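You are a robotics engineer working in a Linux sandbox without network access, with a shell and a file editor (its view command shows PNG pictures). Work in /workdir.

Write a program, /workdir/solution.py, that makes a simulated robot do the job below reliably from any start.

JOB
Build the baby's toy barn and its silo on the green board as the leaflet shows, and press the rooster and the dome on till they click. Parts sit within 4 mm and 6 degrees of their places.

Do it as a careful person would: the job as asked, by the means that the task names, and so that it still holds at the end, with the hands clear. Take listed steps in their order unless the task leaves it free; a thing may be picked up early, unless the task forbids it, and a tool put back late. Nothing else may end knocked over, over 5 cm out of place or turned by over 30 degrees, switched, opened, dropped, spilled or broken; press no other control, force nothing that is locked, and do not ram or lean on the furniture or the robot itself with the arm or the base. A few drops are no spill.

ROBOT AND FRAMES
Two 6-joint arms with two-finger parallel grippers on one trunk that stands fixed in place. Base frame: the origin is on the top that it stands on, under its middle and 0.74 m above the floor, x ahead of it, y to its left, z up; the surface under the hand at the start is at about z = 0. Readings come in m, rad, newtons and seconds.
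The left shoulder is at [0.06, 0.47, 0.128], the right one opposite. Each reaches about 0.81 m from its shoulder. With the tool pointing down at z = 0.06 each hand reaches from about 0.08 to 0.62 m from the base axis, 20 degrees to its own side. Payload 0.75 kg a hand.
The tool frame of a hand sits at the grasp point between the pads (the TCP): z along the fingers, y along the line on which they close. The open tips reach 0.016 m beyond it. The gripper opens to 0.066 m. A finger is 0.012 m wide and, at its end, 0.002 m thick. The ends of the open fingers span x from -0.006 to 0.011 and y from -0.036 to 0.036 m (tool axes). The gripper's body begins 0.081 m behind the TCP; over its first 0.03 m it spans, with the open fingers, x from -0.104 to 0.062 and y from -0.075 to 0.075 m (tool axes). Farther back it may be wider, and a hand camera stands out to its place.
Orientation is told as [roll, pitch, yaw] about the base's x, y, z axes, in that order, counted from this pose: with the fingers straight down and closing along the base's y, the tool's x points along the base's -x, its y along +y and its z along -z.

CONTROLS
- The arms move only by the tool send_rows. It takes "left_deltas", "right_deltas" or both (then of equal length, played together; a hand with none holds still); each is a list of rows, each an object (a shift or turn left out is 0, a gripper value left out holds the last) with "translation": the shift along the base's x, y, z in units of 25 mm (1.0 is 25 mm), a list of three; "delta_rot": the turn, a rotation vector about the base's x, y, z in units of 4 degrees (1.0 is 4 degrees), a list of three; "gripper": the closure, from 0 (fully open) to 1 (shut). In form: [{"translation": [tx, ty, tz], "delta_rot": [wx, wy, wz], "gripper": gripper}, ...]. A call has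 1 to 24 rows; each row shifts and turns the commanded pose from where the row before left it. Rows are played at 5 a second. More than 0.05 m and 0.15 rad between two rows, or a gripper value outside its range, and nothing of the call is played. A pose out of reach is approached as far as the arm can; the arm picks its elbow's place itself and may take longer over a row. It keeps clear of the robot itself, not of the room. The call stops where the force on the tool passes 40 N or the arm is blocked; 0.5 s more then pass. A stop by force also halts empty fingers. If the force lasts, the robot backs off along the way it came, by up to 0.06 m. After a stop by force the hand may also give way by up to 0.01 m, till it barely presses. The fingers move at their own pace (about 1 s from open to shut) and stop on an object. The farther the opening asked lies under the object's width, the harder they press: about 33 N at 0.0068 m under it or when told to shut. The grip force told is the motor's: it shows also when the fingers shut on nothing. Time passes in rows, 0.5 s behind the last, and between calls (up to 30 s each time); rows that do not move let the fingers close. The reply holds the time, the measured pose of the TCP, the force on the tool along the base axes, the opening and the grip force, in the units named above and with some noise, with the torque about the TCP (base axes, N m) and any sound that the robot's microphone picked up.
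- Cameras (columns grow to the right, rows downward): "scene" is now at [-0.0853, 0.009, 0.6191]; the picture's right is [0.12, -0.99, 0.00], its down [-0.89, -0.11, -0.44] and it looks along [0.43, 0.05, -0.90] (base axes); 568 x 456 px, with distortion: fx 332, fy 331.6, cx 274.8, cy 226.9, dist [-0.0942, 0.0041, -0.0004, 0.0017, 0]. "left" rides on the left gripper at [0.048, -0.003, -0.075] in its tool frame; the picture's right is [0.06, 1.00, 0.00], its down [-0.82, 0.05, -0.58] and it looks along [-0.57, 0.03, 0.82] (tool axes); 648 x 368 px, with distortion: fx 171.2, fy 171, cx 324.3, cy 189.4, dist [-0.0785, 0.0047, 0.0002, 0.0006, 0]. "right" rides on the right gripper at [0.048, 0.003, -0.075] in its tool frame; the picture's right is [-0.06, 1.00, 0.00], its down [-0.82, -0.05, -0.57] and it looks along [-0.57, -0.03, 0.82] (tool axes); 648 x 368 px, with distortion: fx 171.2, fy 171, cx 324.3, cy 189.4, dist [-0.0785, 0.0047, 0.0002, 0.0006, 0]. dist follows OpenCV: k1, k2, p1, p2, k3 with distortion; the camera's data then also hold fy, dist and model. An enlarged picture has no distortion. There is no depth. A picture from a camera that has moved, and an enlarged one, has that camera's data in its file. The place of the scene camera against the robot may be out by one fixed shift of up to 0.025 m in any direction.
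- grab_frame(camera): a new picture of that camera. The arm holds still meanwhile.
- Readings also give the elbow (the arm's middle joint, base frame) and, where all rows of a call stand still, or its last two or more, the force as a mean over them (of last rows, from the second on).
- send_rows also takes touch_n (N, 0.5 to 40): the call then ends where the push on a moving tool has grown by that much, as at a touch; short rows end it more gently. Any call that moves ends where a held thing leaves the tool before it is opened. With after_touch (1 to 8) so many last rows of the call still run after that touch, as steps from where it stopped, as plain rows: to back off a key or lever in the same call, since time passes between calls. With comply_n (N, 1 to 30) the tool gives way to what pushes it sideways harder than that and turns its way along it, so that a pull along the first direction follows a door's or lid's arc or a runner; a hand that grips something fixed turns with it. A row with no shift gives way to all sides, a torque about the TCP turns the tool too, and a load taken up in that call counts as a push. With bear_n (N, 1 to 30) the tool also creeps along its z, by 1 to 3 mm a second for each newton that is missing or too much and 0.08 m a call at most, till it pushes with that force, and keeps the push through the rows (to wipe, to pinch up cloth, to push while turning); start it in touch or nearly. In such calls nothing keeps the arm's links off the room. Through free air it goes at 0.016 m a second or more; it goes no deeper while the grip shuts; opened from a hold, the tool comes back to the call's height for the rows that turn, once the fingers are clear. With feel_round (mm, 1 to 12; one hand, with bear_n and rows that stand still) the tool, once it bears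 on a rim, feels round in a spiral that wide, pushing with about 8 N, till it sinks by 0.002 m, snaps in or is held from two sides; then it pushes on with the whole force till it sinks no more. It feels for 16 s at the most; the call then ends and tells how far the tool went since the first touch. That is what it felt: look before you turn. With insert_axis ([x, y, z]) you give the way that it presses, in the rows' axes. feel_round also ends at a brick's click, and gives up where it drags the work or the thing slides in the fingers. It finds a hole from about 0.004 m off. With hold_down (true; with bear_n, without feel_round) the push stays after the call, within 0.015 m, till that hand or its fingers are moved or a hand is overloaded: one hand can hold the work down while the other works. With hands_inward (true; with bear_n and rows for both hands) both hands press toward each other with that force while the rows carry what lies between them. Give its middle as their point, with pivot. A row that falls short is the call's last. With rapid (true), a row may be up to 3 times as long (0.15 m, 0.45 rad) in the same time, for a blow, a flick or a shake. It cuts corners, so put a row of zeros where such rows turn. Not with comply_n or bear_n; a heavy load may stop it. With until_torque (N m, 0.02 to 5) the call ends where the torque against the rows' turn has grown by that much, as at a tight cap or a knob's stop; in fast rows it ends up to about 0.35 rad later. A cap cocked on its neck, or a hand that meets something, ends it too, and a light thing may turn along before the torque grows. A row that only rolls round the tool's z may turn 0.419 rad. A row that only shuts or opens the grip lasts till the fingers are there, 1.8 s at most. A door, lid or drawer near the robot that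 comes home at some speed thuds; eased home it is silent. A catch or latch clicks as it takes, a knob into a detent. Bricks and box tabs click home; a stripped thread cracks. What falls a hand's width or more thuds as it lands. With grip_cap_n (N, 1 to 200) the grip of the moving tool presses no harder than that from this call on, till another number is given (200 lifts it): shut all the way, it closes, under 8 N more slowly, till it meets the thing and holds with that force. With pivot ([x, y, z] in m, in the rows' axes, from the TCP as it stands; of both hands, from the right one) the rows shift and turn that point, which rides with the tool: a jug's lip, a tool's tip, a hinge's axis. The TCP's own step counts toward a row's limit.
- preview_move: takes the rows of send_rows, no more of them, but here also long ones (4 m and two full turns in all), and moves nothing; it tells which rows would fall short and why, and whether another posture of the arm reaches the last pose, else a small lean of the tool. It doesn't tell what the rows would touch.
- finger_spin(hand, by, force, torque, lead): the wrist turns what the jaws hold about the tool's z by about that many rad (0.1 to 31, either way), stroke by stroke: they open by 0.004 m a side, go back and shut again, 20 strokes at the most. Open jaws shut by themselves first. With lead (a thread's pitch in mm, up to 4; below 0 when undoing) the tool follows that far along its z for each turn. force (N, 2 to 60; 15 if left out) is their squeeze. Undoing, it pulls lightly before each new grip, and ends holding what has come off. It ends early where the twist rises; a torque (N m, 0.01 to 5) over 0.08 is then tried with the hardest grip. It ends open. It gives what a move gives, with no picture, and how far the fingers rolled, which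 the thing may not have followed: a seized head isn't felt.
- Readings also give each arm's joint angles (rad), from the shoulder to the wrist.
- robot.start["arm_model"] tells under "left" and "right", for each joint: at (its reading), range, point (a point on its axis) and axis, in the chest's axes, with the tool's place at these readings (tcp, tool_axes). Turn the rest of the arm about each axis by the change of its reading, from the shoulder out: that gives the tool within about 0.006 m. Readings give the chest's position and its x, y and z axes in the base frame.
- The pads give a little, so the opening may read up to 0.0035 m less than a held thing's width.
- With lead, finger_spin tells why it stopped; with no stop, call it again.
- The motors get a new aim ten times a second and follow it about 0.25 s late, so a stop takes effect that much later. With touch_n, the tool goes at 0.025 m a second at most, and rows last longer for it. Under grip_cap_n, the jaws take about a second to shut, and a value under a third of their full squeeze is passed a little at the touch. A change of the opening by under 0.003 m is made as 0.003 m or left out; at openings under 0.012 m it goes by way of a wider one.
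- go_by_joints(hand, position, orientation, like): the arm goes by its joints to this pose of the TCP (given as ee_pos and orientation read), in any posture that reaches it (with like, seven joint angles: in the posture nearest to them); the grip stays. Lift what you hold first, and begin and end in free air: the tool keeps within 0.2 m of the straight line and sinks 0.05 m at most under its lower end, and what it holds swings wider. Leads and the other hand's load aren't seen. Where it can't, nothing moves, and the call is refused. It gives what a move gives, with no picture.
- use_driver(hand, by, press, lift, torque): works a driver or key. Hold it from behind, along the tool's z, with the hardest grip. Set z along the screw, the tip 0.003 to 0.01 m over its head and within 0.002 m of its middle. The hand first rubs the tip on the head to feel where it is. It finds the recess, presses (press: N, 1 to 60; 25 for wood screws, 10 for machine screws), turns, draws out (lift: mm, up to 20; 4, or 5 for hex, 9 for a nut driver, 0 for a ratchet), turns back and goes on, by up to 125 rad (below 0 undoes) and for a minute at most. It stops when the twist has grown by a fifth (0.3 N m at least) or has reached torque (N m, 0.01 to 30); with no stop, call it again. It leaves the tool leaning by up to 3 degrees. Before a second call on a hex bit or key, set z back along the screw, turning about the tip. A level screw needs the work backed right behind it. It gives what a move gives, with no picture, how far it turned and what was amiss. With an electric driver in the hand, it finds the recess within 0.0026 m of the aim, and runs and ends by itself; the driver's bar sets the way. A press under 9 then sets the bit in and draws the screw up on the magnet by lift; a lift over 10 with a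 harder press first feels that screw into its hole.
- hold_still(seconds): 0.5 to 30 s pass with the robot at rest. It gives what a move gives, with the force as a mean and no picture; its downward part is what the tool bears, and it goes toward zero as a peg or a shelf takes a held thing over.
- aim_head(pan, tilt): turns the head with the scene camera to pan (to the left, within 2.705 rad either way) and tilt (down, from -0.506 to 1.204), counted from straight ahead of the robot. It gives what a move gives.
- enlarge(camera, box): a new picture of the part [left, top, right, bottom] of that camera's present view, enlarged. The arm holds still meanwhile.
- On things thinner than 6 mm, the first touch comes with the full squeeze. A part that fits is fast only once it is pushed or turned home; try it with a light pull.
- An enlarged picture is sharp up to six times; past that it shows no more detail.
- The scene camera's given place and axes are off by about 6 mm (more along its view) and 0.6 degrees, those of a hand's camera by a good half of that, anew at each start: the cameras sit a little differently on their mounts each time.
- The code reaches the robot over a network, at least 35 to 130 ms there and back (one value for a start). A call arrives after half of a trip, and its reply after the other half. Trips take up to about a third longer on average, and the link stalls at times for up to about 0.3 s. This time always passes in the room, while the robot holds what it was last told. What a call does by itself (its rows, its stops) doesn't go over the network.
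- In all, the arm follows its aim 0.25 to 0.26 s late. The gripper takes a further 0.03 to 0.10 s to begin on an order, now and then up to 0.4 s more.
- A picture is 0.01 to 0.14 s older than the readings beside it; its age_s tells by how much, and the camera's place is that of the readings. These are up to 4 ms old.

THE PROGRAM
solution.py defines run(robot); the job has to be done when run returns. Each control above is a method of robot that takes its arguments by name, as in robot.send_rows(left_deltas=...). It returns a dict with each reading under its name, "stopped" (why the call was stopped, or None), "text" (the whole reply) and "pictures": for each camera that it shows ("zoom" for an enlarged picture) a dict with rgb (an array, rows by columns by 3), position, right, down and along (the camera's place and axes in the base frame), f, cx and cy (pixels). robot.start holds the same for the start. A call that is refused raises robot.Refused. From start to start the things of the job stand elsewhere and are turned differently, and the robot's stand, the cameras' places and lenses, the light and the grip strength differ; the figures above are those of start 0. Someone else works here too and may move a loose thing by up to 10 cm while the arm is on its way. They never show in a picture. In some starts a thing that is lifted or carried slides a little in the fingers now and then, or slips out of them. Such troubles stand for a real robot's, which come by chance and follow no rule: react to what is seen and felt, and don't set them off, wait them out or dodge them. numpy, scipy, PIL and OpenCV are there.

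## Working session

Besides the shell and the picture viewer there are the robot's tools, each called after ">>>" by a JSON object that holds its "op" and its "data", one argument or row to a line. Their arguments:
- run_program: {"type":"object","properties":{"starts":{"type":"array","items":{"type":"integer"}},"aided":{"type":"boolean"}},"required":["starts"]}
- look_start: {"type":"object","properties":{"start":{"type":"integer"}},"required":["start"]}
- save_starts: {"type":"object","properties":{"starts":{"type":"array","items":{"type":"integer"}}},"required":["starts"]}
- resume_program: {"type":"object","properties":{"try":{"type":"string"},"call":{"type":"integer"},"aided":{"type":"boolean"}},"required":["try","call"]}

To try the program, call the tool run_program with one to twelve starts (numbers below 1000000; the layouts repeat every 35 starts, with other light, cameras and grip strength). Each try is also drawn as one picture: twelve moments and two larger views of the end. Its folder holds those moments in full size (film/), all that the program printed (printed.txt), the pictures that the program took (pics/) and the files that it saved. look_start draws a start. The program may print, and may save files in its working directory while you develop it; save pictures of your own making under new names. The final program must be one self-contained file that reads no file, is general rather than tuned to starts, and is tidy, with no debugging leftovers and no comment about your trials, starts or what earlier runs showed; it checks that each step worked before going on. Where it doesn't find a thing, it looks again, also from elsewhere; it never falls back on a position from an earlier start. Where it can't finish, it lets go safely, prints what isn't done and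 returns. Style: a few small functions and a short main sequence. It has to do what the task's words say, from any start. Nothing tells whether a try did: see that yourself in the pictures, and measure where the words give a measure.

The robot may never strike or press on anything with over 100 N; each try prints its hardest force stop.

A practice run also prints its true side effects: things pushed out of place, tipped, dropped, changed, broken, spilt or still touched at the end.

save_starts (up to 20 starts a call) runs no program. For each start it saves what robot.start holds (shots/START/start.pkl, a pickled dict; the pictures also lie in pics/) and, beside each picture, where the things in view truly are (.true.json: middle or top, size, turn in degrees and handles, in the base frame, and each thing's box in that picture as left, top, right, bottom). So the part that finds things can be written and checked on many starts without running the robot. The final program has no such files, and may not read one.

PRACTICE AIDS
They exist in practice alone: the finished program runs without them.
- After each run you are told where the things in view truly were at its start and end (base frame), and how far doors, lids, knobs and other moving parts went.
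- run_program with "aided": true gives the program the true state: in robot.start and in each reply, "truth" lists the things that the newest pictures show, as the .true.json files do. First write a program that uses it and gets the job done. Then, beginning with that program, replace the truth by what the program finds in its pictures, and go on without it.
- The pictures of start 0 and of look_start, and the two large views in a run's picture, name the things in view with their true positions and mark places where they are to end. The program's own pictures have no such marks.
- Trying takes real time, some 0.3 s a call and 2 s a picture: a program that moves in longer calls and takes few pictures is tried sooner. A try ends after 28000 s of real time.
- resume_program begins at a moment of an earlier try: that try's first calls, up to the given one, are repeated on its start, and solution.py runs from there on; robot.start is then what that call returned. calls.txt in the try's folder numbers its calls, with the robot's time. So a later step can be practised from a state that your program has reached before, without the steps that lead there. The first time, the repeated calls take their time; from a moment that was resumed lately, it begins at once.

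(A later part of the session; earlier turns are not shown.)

```bash
cd /workdir; cat dev/p4_arm.py
```

```text
# ---------------------------------------------------------------- the arms

UPPER, CRANK, FORE, HAND = np.hypot(0.05955, 0.3), np.arctan2(0.05955, 0.3), 0.3, 0.19974
LIMITS = np.array([[-2.0, -1.75, CRANK + 0.15, -2.95, 0.2, -2.97], [2.0, 1.17, 3.03, 2.95, 2.14, 2.97]])
DOWN, SHOULDER, OPEN = pose(axes=np.diag([-1.0, 1, -1])), np.eye(6)[1], 66 * MM
GIVE = np.array([3, 3.8, 2.2, 9, 7, 10]) / 1000        # how far each joint yields, in rad per N m
HAND_BOXES = ((-36, -76, -116), (36, 76, -81)), ((-114, -26, -142), (-30, 26, -90)), ((-36, -38, -235), (36, 38, -110))


class Mishap(Exception):
    """A step went wrong."""


def links(q):
    """Elbow, wrist and tool pose, from the shoulder, at these joint angles."""
    q = np.moveaxis(q, -1, 0)
    waist = about(Z, q[0])
    elbow = UPPER * (waist @ about(Y, q[1] + CRANK))[..., :3, 2]
    fore = waist @ about(Y, q[1] + q[2])
    wrist = elbow + FORE * fore[..., :3, 2]
    axes = (fore @ about(Z, q[3]) @ about(Y, q[4]) @ about(Z, q[5]))[..., :3, :3]
    return elbow, wrist, pose(wrist + HAND * axes[..., 2], axes)


def angles(T):
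    """The joint angles, elbow up, for tool poses from the shoulder; an arm that falls short is straight."""
    x, y, z = np.moveaxis(T[..., :3, 3] - HAND * T[..., :3, 2], -1, 0)
    waist = np.arctan2(y, x)
    bend = np.arccos(np.clip((x * x + y * y + z * z - UPPER ** 2 - FORE ** 2) / (2 * UPPER * FORE), -1, 1))
    lean = np.arctan2(np.hypot(x, y), z) - np.arctan2(FORE * np.sin(bend), UPPER + FORE * np.cos(bend))
    M = about(Y, -lean - bend) @ about(Z, -waist) @ T
    return np.stack([waist, lean - CRANK, bend + CRANK, np.arctan2(M[..., 1, 2], M[..., 0, 2]),
                     np.arccos(np.clip(M[..., 2, 2], -1, 1)), np.arctan2(M[..., 2, 1], -M[..., 2, 0])], -1)


def leeway(q):
    """How far each joint is from its stops, and the wrist from the waist's axis, in shares of what is ample."""
    reach = UPPER * np.sin(q[..., 1:2] + CRANK) + FORE * np.sin(q[..., 1:2] + q[..., 2:3])
    joints = (np.minimum(q - LIMITS[0], LIMITS[1] - q) - 0.03) / [0.2, 0.2, 0.45, 0.5, 0.5, 0.25]
    return np.concatenate([joints, (reach - 0.08) / 0.06], -1)


def loads(q):
    """Roughly the torque (N m) that the arm's own weight puts on each joint."""
    q = np.moveaxis(q, -1, 0)
    up, across = np.cos(q[1] + q[2]), np.sin(q[1] + q[2])
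    wrist = 0.88 * (across * np.cos(q[4]) + up * np.cos(q[3]) * np.sin(q[4]))
    roll = -0.88 * across * np.sin(q[3]) * np.sin(q[4])
    pitch = 0.88 * (up * np.sin(q[4]) + across * np.cos(q[3]) * np.cos(q[4]))
    elbow = 3.75 * across + wrist
    return np.stack([0 * elbow, 6.15 * np.sin(q[1] + CRANK) + elbow, elbow, roll, pitch, 0 * elbow], -1)


def lag(q, ways):
    """By how much the command has to lead joints that move these ways (-1 to 1), for friction and weight."""
    torques = loads(q)
    friction = [2.9, 0, 0, 2.2, 4.6, 3.3] + abs(torques) * [0, 2.8, 1.75, 0, 0, 0]
    return (ways * friction - torques * [0, 3.2, 1.9, 9, 6.5, 0]) / 1000


def hand_balls(*openings):
    """Balls (x, y, z, radius) that fill the gripper at each of these openings, in the tool's axes."""
    finger = [(x, 24, -62, 19) for x in (-8, 11)]
    for z in (15, 10, 4, -4, -14, -27, -42):
        share = (16 - z) / 61
        radius = 1 + 11 * share
        finger += [(x, 5 * share + radius, z, radius)
                   for x in np.linspace(-2.1 - 22 * share + radius, 7.8 + 14 * share - radius, 3)]
    finger = np.vstack([np.array(finger) * MM + [0, opening / 2, 0, 0] for opening in openings])
    body = [(x, y, -96, 21) for x in (-14, 14) for y in (-56, -28, 0, 28, 56)]
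    body += [(0, 0, -128, 40), (0, 0, -165, 35), (-84, 0, -116, 32), (-48, 0, -120, 26), (50, 0, -80, 15)]
    return np.vstack([finger, finger * [1, -1, 1, 1], np.array(body) * MM])


def solid(*boxes):
    shape = Shape()
    for low, high in boxes:
        shape.block(box(low, high))
    return shape


def camera_pose(picture):
    axes = np.c_[picture["right"], picture["down"], picture["along"]]
    return pose(picture["position"], Rotation.from_matrix(axes).as_matrix())


class Arm:
    """One arm: its readings, its command, and what has been learnt of where its hand truly is."""

    def __init__(self, robot, name):
        self.robot, self.name, self.side = robot, name, 1 if name == "left" else -1
        self.shoulder = pose((0.06, 0.47 * self.side, 0.128))
        self.home = np.array([0, -0.6, 1.75, 0, 1.8, 0])
        self.hand = Frame(np.eye(4), shape=solid(*HAND_BOXES))
        self.fingers = [Frame(np.eye(4), self.hand, finger_shape(side)) for side in (1, -1)]
        self.forearm = Frame(np.eye(4), shape=solid(((-42, -36, -330), (42, 36, 35))))
        self.upper = Frame(np.eye(4), shape=solid(((-45, -45, -55), (45, 45, 320))))
        self.errors = np.zeros(20)      # of the base (6), the joints (6), their sag (2) and the tool (6)
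        self.doubt = block_diag(spread((14, 14, 4), 0.3), 0.03 ** 2 * np.eye(6), 0.002 ** 2 * np.eye(2), spread(1.5, 0.6))
        self.held, self.pinch, self.clicked, self.bias = None, 0.0, False, np.zeros(6)
        self.skew = np.zeros(6)         # from the tool's reading to what the camera's data tell, which is steadier
        self.read(robot.start)
        self.mount = inverse(self.shoulder @ links(self.joints)[2]) @ camera_pose(robot.start["pictures"][name])
        self.camera = Frame(self.mount.copy(), self.hand)

    # -- where the hand is

    @property
    def away(self):
        return abs(self.joints - self.home).max() > 0.1

    def base(self, errors):
        return moved(self.shoulder, errors[:6])

    def slack(self, q, errors):
        return errors[6:12] + (loads(q) - [0, 6, 3.5, 0, 0, 0]) * np.r_[0, errors[12:14], 0, 0, 0]

    def pose_at(self, q, errors=None):
        e = self.errors if errors is None else errors
        return self.base(e) @ links(q + self.slack(q, e))[2] @ moved(np.eye(4), e[14:])

    def joints_for(self, T):
        e = self.errors
        q = angles(inverse(self.base(e)) @ T @ inverse(moved(np.eye(4), e[14:])))
        return q - self.slack(q, e)

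    def balls(self, q, *openings):
        """Balls that fill the arm at these joint angles: their middles and their radii."""
        q = q + self.slack(q, self.errors)
        elbow, wrist, tool = links(q)
        corner = UPPER * np.cos(CRANK) * (about(Z, q[..., 0]) @ about(Y, q[..., 1]))[..., None, :3, 2]
        hand, shares = hand_balls(*openings), np.linspace(0, 1, 7)[:, None]
        middles = np.concatenate([carry(tool, hand[:, :3]), corner * shares[3:],
                                  elbow[..., None, :] * (1 - shares) + wrist[..., None, :] * shares], -2)
        return carry(self.base(self.errors), middles), np.r_[hand[:, 3], np.array([25, 25, 42, 48, 55] + [42] * 6) * MM]

    def note(self, told):
        """Takes in a reading of the tool's pose. The hand's place grows less sure as it travels."""
        q = angles(inverse(self.shoulder) @ told)
        way = np.abs(q - getattr(self, "joints", q)).max()
        self.doubt[14:, 14:] += spread(0.6, 0.2) * min(way, 1)
        self.joints, self.hand.T = q, self.pose_at(q)
        self.forearm.T = pose(carry(self.hand.T, -HAND * Z)) @ about(Z, q[0]) @ about(Y, q[1] + q[2])
        self.upper.T = self.shoulder @ about(Z, q[0]) @ about(Y, q[1] + CRANK / 2)

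    def note_camera(self, picture):
        self.skew = gap(camera_pose(picture) @ inverse(self.mount), self.told)
        self.note(moved(self.told, self.skew))

    def read(self, reply):
        axes = Rotation.from_euler("xyz", reply[self.name + "_orientation"]).as_matrix()
        self.told = pose(reply[self.name + "_ee_pos"], axes) @ DOWN
        self.note(moved(self.told, self.skew))
        self.width, self.force = reply[self.name + "_width"], np.array(reply[self.name + "_contact_force"])
        self.clicked |= any(line.startswith("heard") and ("snap" in line or "click" in line)
                            for line in reply["text"].splitlines())
        for side, finger in zip((1, -1), self.fingers):
            finger.T = pose(side * self.width / 2 * Y)

    def in_grip(self, scale=1.0):
        """The held part with the play that it has between the pads."""
        return {self.held: play(self.held, self.hand.T, (2 * scale, 0.2, 2 * scale), (0.4, 4 * scale, 0.4))}

    def hand_doubt(self):
        """The uncertainty of the hand's pose, and how that pose follows the arm's errors."""
        T = self.pose_at(self.joints)
        slopes = np.array([gap(self.pose_at(self.joints, self.errors + 1e-5 * e), T) for e in np.eye(20)]).T * 1e5
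        return slopes @ self.doubt @ slopes.T, slopes

    def learn(self, left):
        """Corrects the arm's errors by the hand's pose as it was fitted, with the uncertainty that is left."""
        before, slopes = self.hand_doubt()
        gain = self.doubt @ slopes.T @ np.linalg.inv(before)
        self.errors = self.errors + gain @ gap(self.hand.T, self.pose_at(self.joints))
        self.doubt = self.doubt - gain @ (before - left) @ gain.T
        self.doubt[14:, 14:] += spread(0.3, 0.1)
        self.hand.T = self.pose_at(self.joints)

    # -- moving

    def sync(self):
        """Makes sure of the commanded pose, by giving it anew."""
        self.aim = self.joints + lag(self.joints, 0)
        self.command = self.shoulder @ links(self.aim)[2]
        turns = Rotation.from_matrix((self.command @ DOWN)[:3, :3]).as_euler("xyz")
        self.read(self.robot.go_by_joints(hand=self.name, position=list(self.command[:3, 3]), orientation=list(turns)))

    def send(self, aims, opening=None):
        """Commands these joint angles in turn, a row or as many as it takes for each."""
        rows = []
        for aim in aims:
            T = self.shoulder @ links(aim)[2]
            step = gap(T, self.command)
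            count = 1 + int(max(np.linalg.norm(step[:3]) / 0.049, np.linalg.norm(step[3:]) / 0.149))
            step = step / count
            rows += [{"translation": list(step[:3] / 0.025), "delta_rot": list(step[3:] / (4 * DEG))}] * count
            self.aim, self.command = aim, T
        if opening is not None:
            rows[0] = dict(rows[0], gripper=float(np.clip(1 - opening / OPEN, 0, 1)))
        for first in range(0, len(rows), 24):
            reply = self.robot.send_rows(**{self.name + "_deltas": rows[first:first + 24]})
            self.read(reply)
            if reply["stopped"]:
                self.aim, self.command = self.joints, moved(self.told, self.skew)
                raise Mishap(f"the {self.name} arm was stopped: {reply['stopped']}")

    def follow(self, waypoints, pace, opening=None):
        """Goes through joint angles at about this many metres a row, easing in and out."""
        path = np.vstack([self.joints, waypoints])
        fine = np.concatenate([np.linspace(a, b, 8, endpoint=False) for a, b in zip(path, path[1:])] + [path[-1:]])
        poses = links(fine)[2]
        steps = np.array([gap(b, a) for a, b in zip(poses, poses[1:])])
        way = np.r_[0, np.cumsum(np.linalg.norm(steps.reshape(-1, 2, 3), axis=2).dot(np.diag([1, 0.27])).max(1))]
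        count = int(way[-1] / pace) + 1
        marks = np.cumsum([0, 0.5] + [1] * (count - 1) + [0.35, 0.15])
        path = np.array([np.interp(marks / marks[-1] * way[-1], way, q) for q in fine.T]).T
        ways = np.tanh((path[1:] - path[np.maximum(np.arange(len(path) - 1) - 2, 0)]) / 0.003)
        self.send(path[1:] + lag(path[1:], ways) + self.bias, opening)
        self.bias = 0.7 * self.bias + 0.4 * np.clip(path[-1] - self.joints, -0.015, 0.015)

    def slide(self, goal, pace=12 * MM):
        """Moves the hand straight to a pose, or as far as its joints allow."""
        start = self.hand.T
        q = self.joints_for(np.array([moved(start, share * gap(goal, start)) for share in np.linspace(0.2, 1, 5)]))
        q = q[np.cumprod(leeway(q).min(-1) > min(leeway(self.joints).min(), 0) - 0.1) > 0]
        if len(q):
            self.follow(q, pace)

    def settle(self, goal, frame, shift, angle, tries=16):
        """Nudges the joints, a pulse at a time, till a frame on the hand is this near (mm, degrees) to a pose."""
        weights = np.linalg.inv(np.sqrt(spread(shift, angle))) @ block_diag(goal[:3, :3].T, goal[:3, :3].T)
        for _ in range(tries):
            miss = weights @ gap(goal, frame.world)
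            ride = inverse(self.hand.T) @ frame.world
            slopes = weights @ np.array([gap(self.pose_at(self.joints + 1e-4 * e) @ ride, frame.world)
                                         for e in np.eye(6)]).T * 1e4
            step = np.linalg.solve(slopes.T @ slopes + np.diag([9, 9, 9, 4, 4, 2]) * 1e4, slopes.T @ miss)
            if abs(slopes @ step).max() < 1:
                break
            q = self.joints + step
            pulse = lag(q, np.tanh(step / 0.0008)) + np.clip(0.7 * step, -0.006, 0.006)
            self.send(q + self.bias + [pulse, lag(q, 0)])
            self.bias += 0.3 * np.clip(q - self.joints, -0.01, 0.01)

    def grasp_for(self, frame, T):
        """The pose of the hand at which a frame on it has this pose."""
        return T @ inverse(frame.world) @ self.hand.T

    def arc(self, q, height):
        """The joint angles at which the shoulder alone has raised the hand by this much from q."""
        return q - SHOULDER * height / np.hypot(*links(q)[2][:2, 3])

    def sink(self, depth):
        """Lowers the hand by the shoulder alone, which leaves the other joints as they were set."""
        q, aim = self.joints, self.aim.copy()
        aim[1] = (q + lag(q, 1))[1] + self.bias[1]
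        self.send([aim + self.arc(q, -share * depth) - q for share in (0.3, 0.7, 1, 1)])

    def push(self, frame, goal, force):
        """Leads a frame on the hand to a pose, and beyond it by what makes it press straight down with a force."""
        q, ride = self.joints_for(self.grasp_for(frame, goal)), inverse(self.hand.T) @ frame.world
        drops = np.array([(goal - self.pose_at(q + 1e-4 * e) @ ride)[2, 3] for e in np.eye(6)]) * 1e4
        self.send([q + lag(q, np.tanh(drops / 0.1)) + self.bias + GIVE * drops * force] * 2)

    def grip(self, opening):
        self.send([self.aim] * 3, opening)
```

```bash
cd /workdir; cat dev/p5_plan.py
```

```text
# ---------------------------------------------------------------- planning

BACK = 55 * MM                          # how far along the fingers a hand comes in and draws back
LIFTS = np.array([15, 30, 45]) * MM     # a part is lifted straight up through these heights
HOVER, GAP = 32 * MM, 4 * MM            # heights over a mouth: to arrive, and to take aim
DETOUR = 2.0                            # how awkward it is in itself to change hands

# One carry of a part: who takes it and how, and the spot where it then rests on the table, if any.
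Leg = namedtuple("Leg", "cost part arm grasp width spot")
price = attrgetter("cost")


def hold(x, z, facing, lean, depth):
    """The tool's pose on a part: the point (x, 0, z) lies between the pads, this far from the fingers' ends."""
    pad = pose(np.array([-2.5, 0, depth - 16]) * MM)
    return pose(np.array([x, 0, z]) * MM) @ about(Z, facing * DEG) @ about(Y, lean * DEG) @ DOWN @ pad


class Kind:
    """How a kind of part is handled."""

    def __init__(self, turns, entry, passes, patience, holds):
        self.turns = about(Z, np.arange(turns) * 2 * np.pi / turns)     # the turns that leave it as it was
        self.entry = entry * MM                                         # how far it slides into its place
        self.passes = passes                                            # whether it can go from hand to hand
        self.patience = patience                                        # past this cost it may rest on the table
        holds = list(holds)
        self.holds = np.array([hold(*h[:5]) for h in holds])
        self.widths = np.array([h[5] for h in holds]) * MM
        self.costs = np.array([h[6] + (h[3] / 45) ** 2 for h in holds])


def wall_kind(half):
    spots = [0, 22, -22] + ([46, -46] if half > 50 else [])
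    return Kind(2, 85, True, np.inf, ((x, 70, 0, lean, 13, 6, abs(x) / 25) for x in spots for lean in range(-72, 73, 12)))


LEANS = range(-60, 61, 12)
KINDS = {
    "post": Kind(4, 14, True, 20, ((0, z, 0, lean, 12, 20, (82 - z) / 25) for z in (82, 48) for lean in range(-96, 97, 12))),
    "window wall": wall_kind(64), "end wall": wall_kind(42), "door wall": wall_kind(64),
    "roof": Kind(2, 6, False, 3, ((0, 75, facing, lean, 8, 30, 0) for facing in (0, 90) for lean in LEANS)),
    "rooster": Kind(1, 11, True, 14, [(0, 27, facing, lean, 6, 5, 0) for facing in (0, 180) for lean in range(-84, 85, 12)] +
                    [(0, 6, facing, side * lean, 5, 18, -1) for facing in (90, -90) for side in (1, -1)
                     for lean in range(52, 125, 8)]),
    "drum": Kind(18, 108, False, 3, ((0, 34, 0, lean, 9, 50, 0) for lean in LEANS)),
    "dome": Kind(18, 12, False, 5, ((0, 8.5, 0, lean, 4.5, 52, 0) for lean in LEANS))}


def ajar(width):
    """How wide the fingers open for a part."""
    return min(width + 18 * MM, OPEN)


def clearance(middles, radii, things):
    """The least room between each set of balls and the things."""
    room = np.full(middles.shape[:-1], 0.06)
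    radii = np.broadcast_to(radii, room.shape)
    for thing in things:
        local = carry(inverse(thing.world), middles)
        corners = np.vstack(thing.shape.corners)
        near = ((local > corners.min(0) - 0.08) & (local < corners.max(0) + 0.08)).all(-1)
        for planes in thing.shape.blocks if near.any() else ():
            room[near] = np.minimum(room[near], (local[near] @ planes[:, :3].T + planes[:, 3]).max(1) - radii[near])
    return room.min(-1)


def between(first, second):
    """The least room between two sets of balls."""
    (a, r), (b, s) = first, second
    squares = (a * a).sum(-1)[..., None] + (b * b).sum(-1)[..., None, :] - 2 * a @ b.swapaxes(-1, -2)
    return (np.sqrt(np.maximum(squares, 0)) - r[:, None] - s).min((-1, -2))


def strain(arm, poses, width, things):
    """How awkward each series of tool poses is for an arm among things; infinite where it can't be done."""
    q = arm.joints_for(poses)
    spare = leeway(q).min(-2)
    able = (spare.min(-1) > 0) & (np.ptp(q, axis=-2).max(-1) < 1)
    result = np.full(able.shape, np.inf)
    if able.any():
        middles, radii = arm.balls(q[able], width, ajar(width))
        heights = middles[..., 2] - radii + np.where(radii < 5 * MM, 8 * MM, 0)
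        room = np.minimum(clearance(middles, radii, things), heights.min(-1)).min(-1)
        cost = 2 * (np.maximum(1 - spare[able], 0) ** 2).sum(-1) + 4 * np.maximum(1 - room / (22 * MM), 0) ** 2
        result[able] = np.where(room > 3 * MM, cost, np.inf)
    return result


def visit(grasps, heights):
    """The tool poses of a visit to each grasp: along the fingers, and straight above it."""
    grasps = grasps[..., None, :, :]
    return np.concatenate([grasps @ pose(np.outer([-BACK, -BACK / 2, -BACK / 5, 0], Z)), raised(grasps, heights)], -3)


def free_holds(part):
    """Which holds leave the hand clear of the part itself."""
    kind, still = KINDS[part.name], [Frame(np.eye(4), shape=part.shape)]
    balls = [hand_balls(width + 5 * MM) for width in kind.widths]
    return np.array([clearance(carry(h, b[:, :3]), b[:, 3], still) > MM for h, b in zip(kind.holds, balls)])


def grasp_costs(arm, part, T, heights, things):
    """For each hold of a part at this pose: how awkward its best turn is, and that turn."""
    kind = KINDS[part.name]
    costs = np.full((len(kind.holds), len(kind.turns)), np.inf)
    for width in set(kind.widths):
        chosen = (kind.widths == width) & free_holds(part)
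        costs[chosen] = strain(arm, visit(T @ kind.turns @ kind.holds[chosen, None], heights), width, things)
    return costs.min(1) + kind.costs / 2, kind.turns[costs.argmin(1)]


def entry_depth(part, goal):
    """How far a part slides into this place."""
    return 0 if goal[2, 3] < 3 * MM else min(KINDS[part.name].entry, PEG_TOP - goal[2, 3] if part.name == "drum" else 1)


def entry_heights(part, goal):
    return np.linspace(0, entry_depth(part, goal) + HOVER, 6)[1:]


def meeting(giver, given, taker, taken, widths, things):
    """The best pose of a part in the air for it to pass from one hold to another: its awkwardness and the pose."""
    steps = pose(np.outer([-BACK, -BACK / 2, -BACK / 5, 0], Z))
    first, second = (hand_balls(ajar(width)) for width in widths)
    room = min(between((carry(a, first[:, :3]), first[:, 3]), (carry(b, second[:, :3]), second[:, 3])).min()
               for a, b in ((given @ steps, taken), (given, taken @ steps)))
    if room < 7 * MM:
        return np.inf, None
    a, b = given[:3, 2], taken[:3, 2]
    facing = Rotation.align_vectors([-Z, taker.side * Y], [unit(a + b), unit(a - b)])[0].as_matrix()
    swings = Rotation.from_rotvec(RANDOM.normal(0, [0.25, 0.35, 0.35], (80, 3))).as_matrix()
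    poses = pose(RANDOM.uniform([0.22, -0.15, 0.24], [0.42, 0.15, 0.38], (80, 3)), swings @ facing)
    poses = poses @ pose(-given[:3, 3])
    costs = sum(strain(arm, (poses @ grasp)[:, None] @ steps, width, things)
                for arm, grasp, width in zip((giver, taker), (given, taken), widths))
    costs += 1 - poses[:, 2, 2] / 2 + 4 * max(1 - room / (25 * MM), 0) ** 2
    for best in np.argsort(costs)[:6]:
        balls = [arm.balls(arm.joints_for(poses[best] @ grasp), 0) for arm, grasp in ((giver, given), (taker, taken))]
        if between(*balls) > 7 * MM:
            return costs[best], poses[best]
    return np.inf, None


def best_handover(part, giver, grasps, taker, goal, things):
    """Of the giver's grasps (cost, pose on the part, width), the best to pass the part on for its goal.

    Gives the whole cost, the grasp's number, the part's pose in the air, the taker's grasp and its width.
    """
    kind = KINDS[part.name]
    places = grasp_costs(taker, part, goal, entry_heights(part, goal), things)[0]
    pairs = sorted((cost + places[j], i, j) for i, (cost, _, _) in enumerate(grasps) for j in range(len(places)))
    best, tried = (np.inf,), 0
    for cost, i, j in pairs:
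        if cost + 0.5 >= best[0] or tried > 25:
            break
        for taken in kind.turns @ kind.holds[j]:
            if taken[:3, 2] @ grasps[i][1][:3, 2] < np.cos(50 * DEG):
                more, T = meeting(giver, grasps[i][1], taker, taken, (grasps[i][2], kind.widths[j]), things)
                tried += T is not None
                if cost + more < best[0]:
                    best = cost + more, i, T, taken, kind.widths[j]
    return best


def best_carry(arms, part, start, goal, things):
    """The best leg by which one hand carries a part from pose to pose."""
    kind, legs = KINDS[part.name], []
    for arm in arms:
        costs, turns = grasp_costs(arm, part, start, LIFTS, things)
        costs = costs + grasp_costs(arm, part, goal, entry_heights(part, goal), things)[0]
        i = costs.argmin()
        legs.append(Leg(costs[i], part, arm, turns[i] @ kind.holds[i], kind.widths[i], None))
    return min(legs, key=price)


def best_leg(arms, part, goal, things):
    """The best leg to a goal, in one hand or from hand to hand."""
    kind, legs = KINDS[part.name], [best_carry(arms, part, part.world, goal, things)]
    for giver, taker in (arms, arms[::-1]) if kind.passes and legs[0].cost > DETOUR + 1 else ():
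        costs, turns = grasp_costs(giver, part, part.world, LIFTS, things)
        grasps = list(zip(costs, turns @ kind.holds, kind.widths))
        cost, *way = best_handover(part, giver, grasps, taker, goal, things)
        if way:
            legs.append(Leg(cost + DETOUR, part, giver, *grasps[way[0]][1:], None))
    return min(legs, key=price)


def free_spots(part, things):
    """Poses on the table, clear of other things, those first that are near both arms."""
    spots = pose(RANDOM.uniform([0.08, -0.4, 0], [0.48, 0.3, 0], (400, 3))) @ about(Z, RANDOM.uniform(0, 7, 400))
    room = clearance(carry(spots, part.shape.edges[::20, :3]), 0, things)
    far = np.hypot(spots[:, 0, 3], abs(spots[:, 1, 3]) + 0.47)
    return [spots[i] for i in np.argsort(far - 3 * room) if room[i] > 30 * MM]


def best_way(arms, part, goal, things):
    """The best leg to a goal, or to a spot on the table from which the part is better taken there."""
    kind, legs = KINDS[part.name], [best_leg(arms, part, goal, things)]
    for spot in free_spots(part, things)[:24:4] if legs[0].cost > kind.patience else ():
        more = DETOUR + best_carry(arms, part, spot, goal, things).cost
        if more < min(legs, key=price).cost:
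            leg = best_leg(arms, part, spot, things)
            legs.append(leg._replace(cost=leg.cost + more, spot=spot))
    return min(legs, key=price)


def route(arm, goal, opening, things, other):
    """Joint angles by which an arm, with what it holds, keeps clear on its way to the goal."""
    load = carry(arm.held.T, arm.held.shape.edges[::7, :3]) if arm.held else np.zeros((1, 3))
    still = other.balls(other.joints, other.width)

    def room(q):
        middles, radii = arm.balls(q, opening, arm.width)
        middles = np.concatenate([middles, carry(arm.pose_at(q), load)], -2)
        radii = np.r_[radii, np.zeros(len(load))]
        return np.min([clearance(middles, radii, things), (middles[..., 2] - radii).min(-1),
                       between((middles, radii), still) - 10 * MM, (leeway(q)[..., 6] + 0.5) * 0.06], axis=0)

    ends = np.array([arm.joints, goal])
    at_ends, best = room(ends), (-np.inf, None)
    for attempt in range(150):
        vias = ends + RANDOM.normal(0, 0.004 * max(attempt - 8, 0), (2, 6))
        vias[:, 1] -= RANDOM.uniform(0, min(0.06 * attempt, 0.6), 2)
        path = np.vstack([ends[0], np.clip(vias, *LIMITS), goal])
        q = np.concatenate([np.linspace(a, b, int(abs(a - b).max() / 0.035) + 2) for a, b in zip(path, path[1:])])
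        places = links(q)[2][:, None, :3, 3]
        wanted = (at_ends - 2 * MM + 0.2 * np.linalg.norm(places - places[[0, -1], 0], axis=-1)).min(1)
        spare = (room(q) - np.minimum(wanted, 35 * MM - attempt * 0.1 * MM)).min()
        best = max(best, (spare, path[1:]), key=lambda way: way[0])
        if spare >= 0:
            break
    if best[0] < -6 * MM:
        raise Mishap(f"the {arm.name} arm has no clear way")
    return best[1]
```

```bash
cd /workdir; cat dev/p6_bench.py
```

```text
# ---------------------------------------------------------------- seeing where things are

HEAD_TILT = 0.95
COLOURS = {"board": GREEN, "stand": RED, "holder": WHITE, "roof": GREY, "drum": BLUE, "dome": WHITE,
           "rooster": YELLOW, "post": WHITE, "window wall": RED, "end wall": RED, "door wall": RED}
CONTENTS = {"stand": [(name, (0, y, 8)) for name, y in
                      (("door wall", -75), ("end wall", -25), ("end wall", 25), ("window wall", 75))],
            "holder": [("post", (0, y, 5)) for y in (-84, -28, 28, 84)]}
SIDES = {"rooster": (100, -100, 0), "post": (90, 0), "drum": (0, 90), "dome": (0, 180),
         "window wall": (90, 0), "end wall": (90, 0), "door wall": (90, 0)}


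class Unfinished(Exception):
    """The job can't be carried on."""


def new_group(name):
    """A thing of this name, followed by what stands in it."""
    root = Frame(np.eye(4), None, SHAPES[name], name)
    return [root] + [Frame(pose(np.array(p) * MM), root, SHAPES[n], n) for n, p in CONTENTS.get(name, ())]


def corners_of(things, margin=0.0):
    points = np.vstack([thing.corners for thing in things])
    return np.vstack([points + margin * MM * step for step in np.vstack([np.eye(3), -np.eye(3)])])


def resting_poses(root):
    """The ways in which a thing may lie on the table."""
    tipped = about(X, np.array(SIDES.get(root.name, [0])) * DEG)
    lowest = carry(tipped, np.vstack(root.shape.corners))[..., 2].min(1)
    yaws = about(Z, np.arange(0, 180 if root.name in ("post", "roof", "drum") else 360, 10) * DEG)
    return [yaw @ T for T in raised(tipped, -lowest)
            for yaw in yaws[:1 if root.name in ("drum", "dome") and abs(T[2, 2]) > 0.9 else None]]


class Bench:
    """The robot and what it knows of the things before it."""

    def __init__(self, robot):
        self.robot, self.arms = robot, [Arm(robot, "left"), Arm(robot, "right")]
        self.level, self.head = np.eye(4), np.eye(4)        # the head camera's error, and its pose as told
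        self.things, self.board = [Frame(np.eye(4), shape=fixtures_shape())], None
        self.lost = []                                      # the parts that have left a hand unseen
        self.clicked = set()                                # the names of the parts that have clicked

    def other(self, arm):
        return self.arms[arm is self.arms[0]]

    def but(self, *parts):
        return [thing for thing in self.things if thing not in parts]

    def on(self, *frames):
        return [thing for thing in self.things if any(thing.rides_on(frame) for frame in frames)]

    def placed(self, name):
        return [thing for thing in self.on(self.board) if thing.name == name]

    def screens(self):
        """All that may hide a thing."""
        return self.things + [f for arm in self.arms for f in (arm.hand, arm.forearm, arm.upper, *arm.fingers)]

    # -- pictures

    def view(self, arm, points=None):
        """A picture by an arm's camera, or by the head's for None, enlarged round the points if they are in sight."""
        name = arm.name if arm else "scene"
        lens = self.robot.start["pictures"][name]
        size = np.array(lens["rgb"].shape[1::-1])
        low, high = np.zeros(2), size
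        if points is not None:
            local = carry(inverse(arm.camera.world if arm else self.level @ self.head), points)
            slopes = local[:, :2] / np.maximum(local[:, 2:], 0.01)
            squares = np.minimum((slopes ** 2).sum(1, keepdims=True), 5)
            pixels = slopes * (1 + squares * (lens["dist"][0] + squares * lens["dist"][1])) * lens["f"]
            pixels += [lens["cx"], lens["cy"]]
            low, high = np.maximum(pixels.min(0) - 7, 0), np.minimum(pixels.max(0) + 7, size)
            if (high - low).min() < 16:
                return None
            span = size * np.clip(((high - low) / size).max(), 1 / 6, 1)
            low = np.clip((low + high - span) / 2, 0, size - span)
            high = low + span
        picture = self.robot.enlarge(camera=name, box=[int(round(v)) for v in (*low, *high)])["pictures"]["zoom"]
        if arm:
            arm.note_camera(picture)
            return View(picture, arm.camera)
        self.head = camera_pose(picture)
        return View(picture, Frame(self.level @ self.head))

    def turn_head(self, pan):
        self.robot.aim_head(pan=pan, tilt=HEAD_TILT)
        return self.view(None)

    def look(self, arm, loose, points):
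        """Fits the hands at work, and the loose frames (frame: covariance), to pictures of these points."""
        arms = [arm] + [other for other in self.arms if other is not arm and other.away]
        seen = {eye: view for eye in [None] + arms if (view := self.view(eye, points))}
        views, screens = list(seen.values()), self.screens()
        priors = {**{eye.hand: eye.hand_doubt()[0] for eye in arms}, **loose}
        anchors = {frame: frame.T.copy() for frame in priors}
        free = [frame for frame in loose if not frame.rides_on(arm.hand)]
        for eye, view in seen.items() if free else ():
            frame, more = (eye.hand, spread(1 if None in seen else 4, 0.2)) if eye else (free[0], 0)
            search([view], self.on(*free), screens, frame, priors[frame] + more)
        for frame, prior in loose.items():
            for share in (1, 0.1) if prior[:3, :3].trace() > (3 * MM) ** 2 else (1,):
                search(views, self.on(frame), screens, frame, prior * share, rounds=5, tries=200)
        left = refine(views, self.on(*loose), screens, priors, anchors)
        for eye in arms:
            eye.learn(left[eye.hand])
            if eye.held in loose:
                self.follow_slip(eye, views)
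        return views

    def follow_slip(self, arm, views):
        """Seeks a held part farther afield if the pictures bear it out badly: it may have slid in the fingers."""
        part, screens = arm.held, self.screens()
        start = best = part.T
        share, count = support(views, part, screens)
        merit = share * count / (count + 30) + 0.08
        for scale in (2, 2, 4, 4, 4, 8, 8, 8) if share < 0.7 else ():
            part.T = start
            prior = arm.in_grip(scale)
            for narrowing in (1, 0.1):
                search(views, [part], screens, part, prior[part] * narrowing)
            refine(views, [part], screens, prior)
            share, count = support(views, part, screens)
            if share * count / (count + 30) > merit:
                merit, best = share * count / (count + 30), part.T
            if share > 0.8:
                break
        part.T = best

    def shows(self, views, thing):
        """Whether the pictures bear out that a thing is where it is thought to be."""
        share, count = support(views, thing, self.screens())
        return share > 0.45 and count > 15

    def denies(self, views, thing):
        """Whether the pictures show the place of a thing, but not the thing."""
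        share, count = support(views, thing, self.screens())
        return share < 0.35 and count > 30

    # -- finding things

    def match(self, view, group, prior):
        """Fits a thing, with what it carries, to one picture. Gives the share of their edges that are found."""
        screens = self.screens() + [thing for thing in group if thing not in self.things]
        search([view], group, screens, group[0], prior)
        refine([view], group, screens, {group[0]: prior})
        shares, counts = np.array([support([view], thing, screens) for thing in group]).T
        return shares @ counts / (counts.sum() + 15)

    def spot(self, group, wide, arm):
        """Looks for a thing, with what it carries, in a wide picture and then closely. Tells if it is there."""
        root, tried = group[0], []
        members, colour = (group[1:], COLOURS[root.name]) if root.name in CONTENTS else ([root], COLOURS[root.name])
        known = [thing for thing in self.things if thing.name and thing is not self.board]
        recipe = root, members or [root], colour if members else WOOD, resting_poses(root), known
        prior = spread((7, 7, 4 if self.board else 18), (0.6, 0.6, 6))
        for T in guesses(wide, *recipe):
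            if len(tried) == 4 or any(np.linalg.norm(T[:3, 3] - place) < 0.06 for place in tried):
                continue
            tried.append(T[:3, 3])
            root.world = T
            close, fits = self.view(arm, corners_of(group, 20)), []
            for T in guesses(close, *recipe)[:4] if close else ():
                root.world = T
                fits.append((self.match(close, group, prior), root.T))
            if fits and max(share for share, _ in fits) > 0.5:
                root.T = max(fits, key=lambda fit: fit[0])[1]
                self.things += group
                return True
        return False

    def outlooks(self):
        """Wide pictures of the table: by the head, turned this way and that, and then by the hands."""
        for pan in (0, -0.55, 0.55):
            yield self.turn_head(pan), None
        for arm in self.arms[::-1] if self.board else ():
            for x, y in ((0.08, 0.66), (0.36, 0.55), (0.42, 0.15), (0.12, 0.15)):
                q, costs = self.viewpoints(arm, np.array([x, y * arm.side, 0]))
                if len(q):
                    self.travel(arm, q[costs.argmin()])
                    yield self.view(arm), arm
            self.go_home(arm)

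    def find(self, groups):
        """Finds these things, each with what it carries."""
        self.things = self.but(*sum(groups, []))
        for wide, arm in self.outlooks() if groups else ():
            groups = [group for group in groups if not self.spot(group, wide, arm)]
            if not groups:
                break
        self.turn_head(0)
        if groups:
            raise Unfinished("not found: " + ", ".join(group[0].name for group in groups))

    def find_board(self):
        """Finds the board, and by it how the head camera stands over the table."""
        group = new_group("board")
        self.find([group])
        self.board = group[0]
        flat = pose(self.board.place * [1, 1, 0]) @ about(Z, heading(self.board.world))
        self.level, self.board.T = flat @ inverse(self.board.T), flat

    def find_leaflet(self):
        """Finds the leaflet, which stands facing the robot, so as to keep clear of it."""
        leaflet, wide, fits = new_group("leaflet")[0], self.view(None), []
        for x, y in itertools.product(np.arange(0.42, 0.66, 0.07), np.arange(-0.3, 0.31, 0.1)):
            leaflet.T = pose((x, y, 0)) @ about(Z, -90 * DEG)
            for share in (1, 0.1):
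                score = search([wide], [leaflet], [], leaflet, spread((30, 40, 3), (0.1, 0.1, 10)) * share, 5, 200)
            fits.append((score, leaflet.T))
        score, leaflet.T = max(fits, key=lambda fit: fit[0])
        if score > 0.3:
            self.things.append(leaflet)

    def find_wall(self):
        """Finds where the table ends on the left, and keeps the arms from the wall and the window sill there."""
        view, ys = self.turn_head(0.6), np.arange(0.54, 0.9, 0.005)
        pixels = view.project(np.array([[(x, y, 0) for y in ys] for x in np.arange(0.45, 0.75, 0.02)]))[0]
        tones = cv2.remap(view.tones, pixels.astype(np.float32), None, cv2.INTER_LINEAR)
        warmth = np.median(tones[..., 1] - tones[..., 2], axis=0)
        edge = ys[2:-2][np.argmax(warmth[:-4] - warmth[4:])]
        wall = solid(((-900, -5, 0), (900, 200, 900)), ((-900, -70, 420), (-200, 0, 900)))
        self.things.append(Frame(pose(edge * Y), shape=wall))

    def take_stock(self):
        """Looks at everything again, and finds what is no longer where it was."""
        moved_things, strays = [], []
        for root in [thing for thing in self.things if thing.parent is None and thing.name in COLOURS]:
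            view = self.view(None, corners_of(self.on(root), 10))
            if view:
                self.match(view, self.on(root), spread((2, 2, 0.5), (0.1, 0.1, 1)))
                if self.denies([view], root):
                    moved_things.append(self.on(root))
                else:
                    strays += [thing for thing in self.on(root) if self.denies([view], thing)]
        for thing in strays:
            thing.attach(None)
        self.find(moved_things + [self.on(thing) for thing in strays] + [[part] for part in self.lost])
        self.lost = []

    # -- moving about

    def travel(self, arm, q, opening=None):
        way = route(arm, q, arm.width if opening is None else opening, self.but(arm.held), self.other(arm))
        arm.follow(way, 36 * MM, opening)

    def go_home(self, arm):
        if arm.away:
            self.travel(arm, arm.home)

    def viewpoints(self, arm, place, distances=(0.3, 0.34), lean=0.9, lowest=0.2):
        """Joint angles from which an arm's camera looks at a place, and how awkward each set is."""
        yaws, leans, distances = RANDOM.uniform([-np.pi, -0.3, distances[0]], [np.pi, lean, distances[1]], (600, 3)).T
        poses = pose(place) @ about(Z, yaws) @ about(Y, -leans) @ pose(np.outer(distances, Z)) @ DOWN
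        poses = poses @ about(Y, 0.17) @ pose(-arm.mount[:3, 3])
        q = arm.joints_for(poses)
        costs = strain(arm, poses[:, None], OPEN, self.things) + 20 * np.maximum(lowest - poses[:, 2, 3], 0)
        return q[np.isfinite(costs)], (costs + 0.2 * abs(q[:, 5]))[np.isfinite(costs)]

    def stand_by(self, arm, way):
        """Puts the other camera where it sees the held part from the side, clear of the hand's way (poses)."""
        other, part = self.other(arm), arm.held
        points = carry(raised(part.world, -HOVER), part.shape.edges[::12, :3])
        place = np.r_[part.place[:2], part.place[2] - HOVER + 15 * MM]
        q, costs = self.viewpoints(other, place, (0.18, 0.5), 1.35, 0.1)
        eyes, balls = (other.pose_at(q) @ other.camera.T)[:, :3, 3], other.balls(q, other.width)
        costs = costs + 4 * (1 - abs(unit(eyes - place) @ arm.hand.T[:3, 1])) + 5 * np.linalg.norm(eyes - place, axis=1)
        sight = np.linspace(place, self.head[:3, 3], 12), np.linspace(50, 0, 12) * MM
        costs += between(balls, sight) < 0
        middles, radii = arm.balls(arm.joints_for(way), OPEN)
        busy = np.vstack([*middles, points]), np.r_[np.tile(radii, len(way)), np.zeros(len(points))]
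        screens, choices = self.but(part) + [arm.hand, arm.forearm, arm.upper], []
        for i in np.argsort(costs):
            if len(choices) < 15 and between((balls[0][i], balls[1]), busy) > 50 * MM:
                hid = np.any([hidden(eyes[i], points, screen, 0) for screen in screens], axis=0).mean()
                choices.append((costs[i] + 6 * hid, i))
        if choices:
            self.travel(other, q[min(choices)[1]])

    def calibrate(self, arm):
        """Learns how the camera sits on the hand, by the fingertips, and the arm's errors, by the board."""
        views, prior = [self.view(arm, carry(arm.hand.T, box((-8, -42, -14), (16, 42, 20)) * MM))], spread(4, 0.01)
        search(views, arm.fingers, [], arm.camera, prior)
        refine(views, arm.fingers, [], {arm.camera: prior})
        q, costs = self.viewpoints(arm, self.board.place)
        for _ in range(min(4, len(q))):
            best = q[costs.argmin()]
            costs += 3 * np.exp(-((q - best) ** 2).sum(1) / 0.6)
            self.travel(arm, best)
            self.look(arm, {self.board: spread(0.5, 0.1)}, self.board.corners)
        self.go_home(arm)
```

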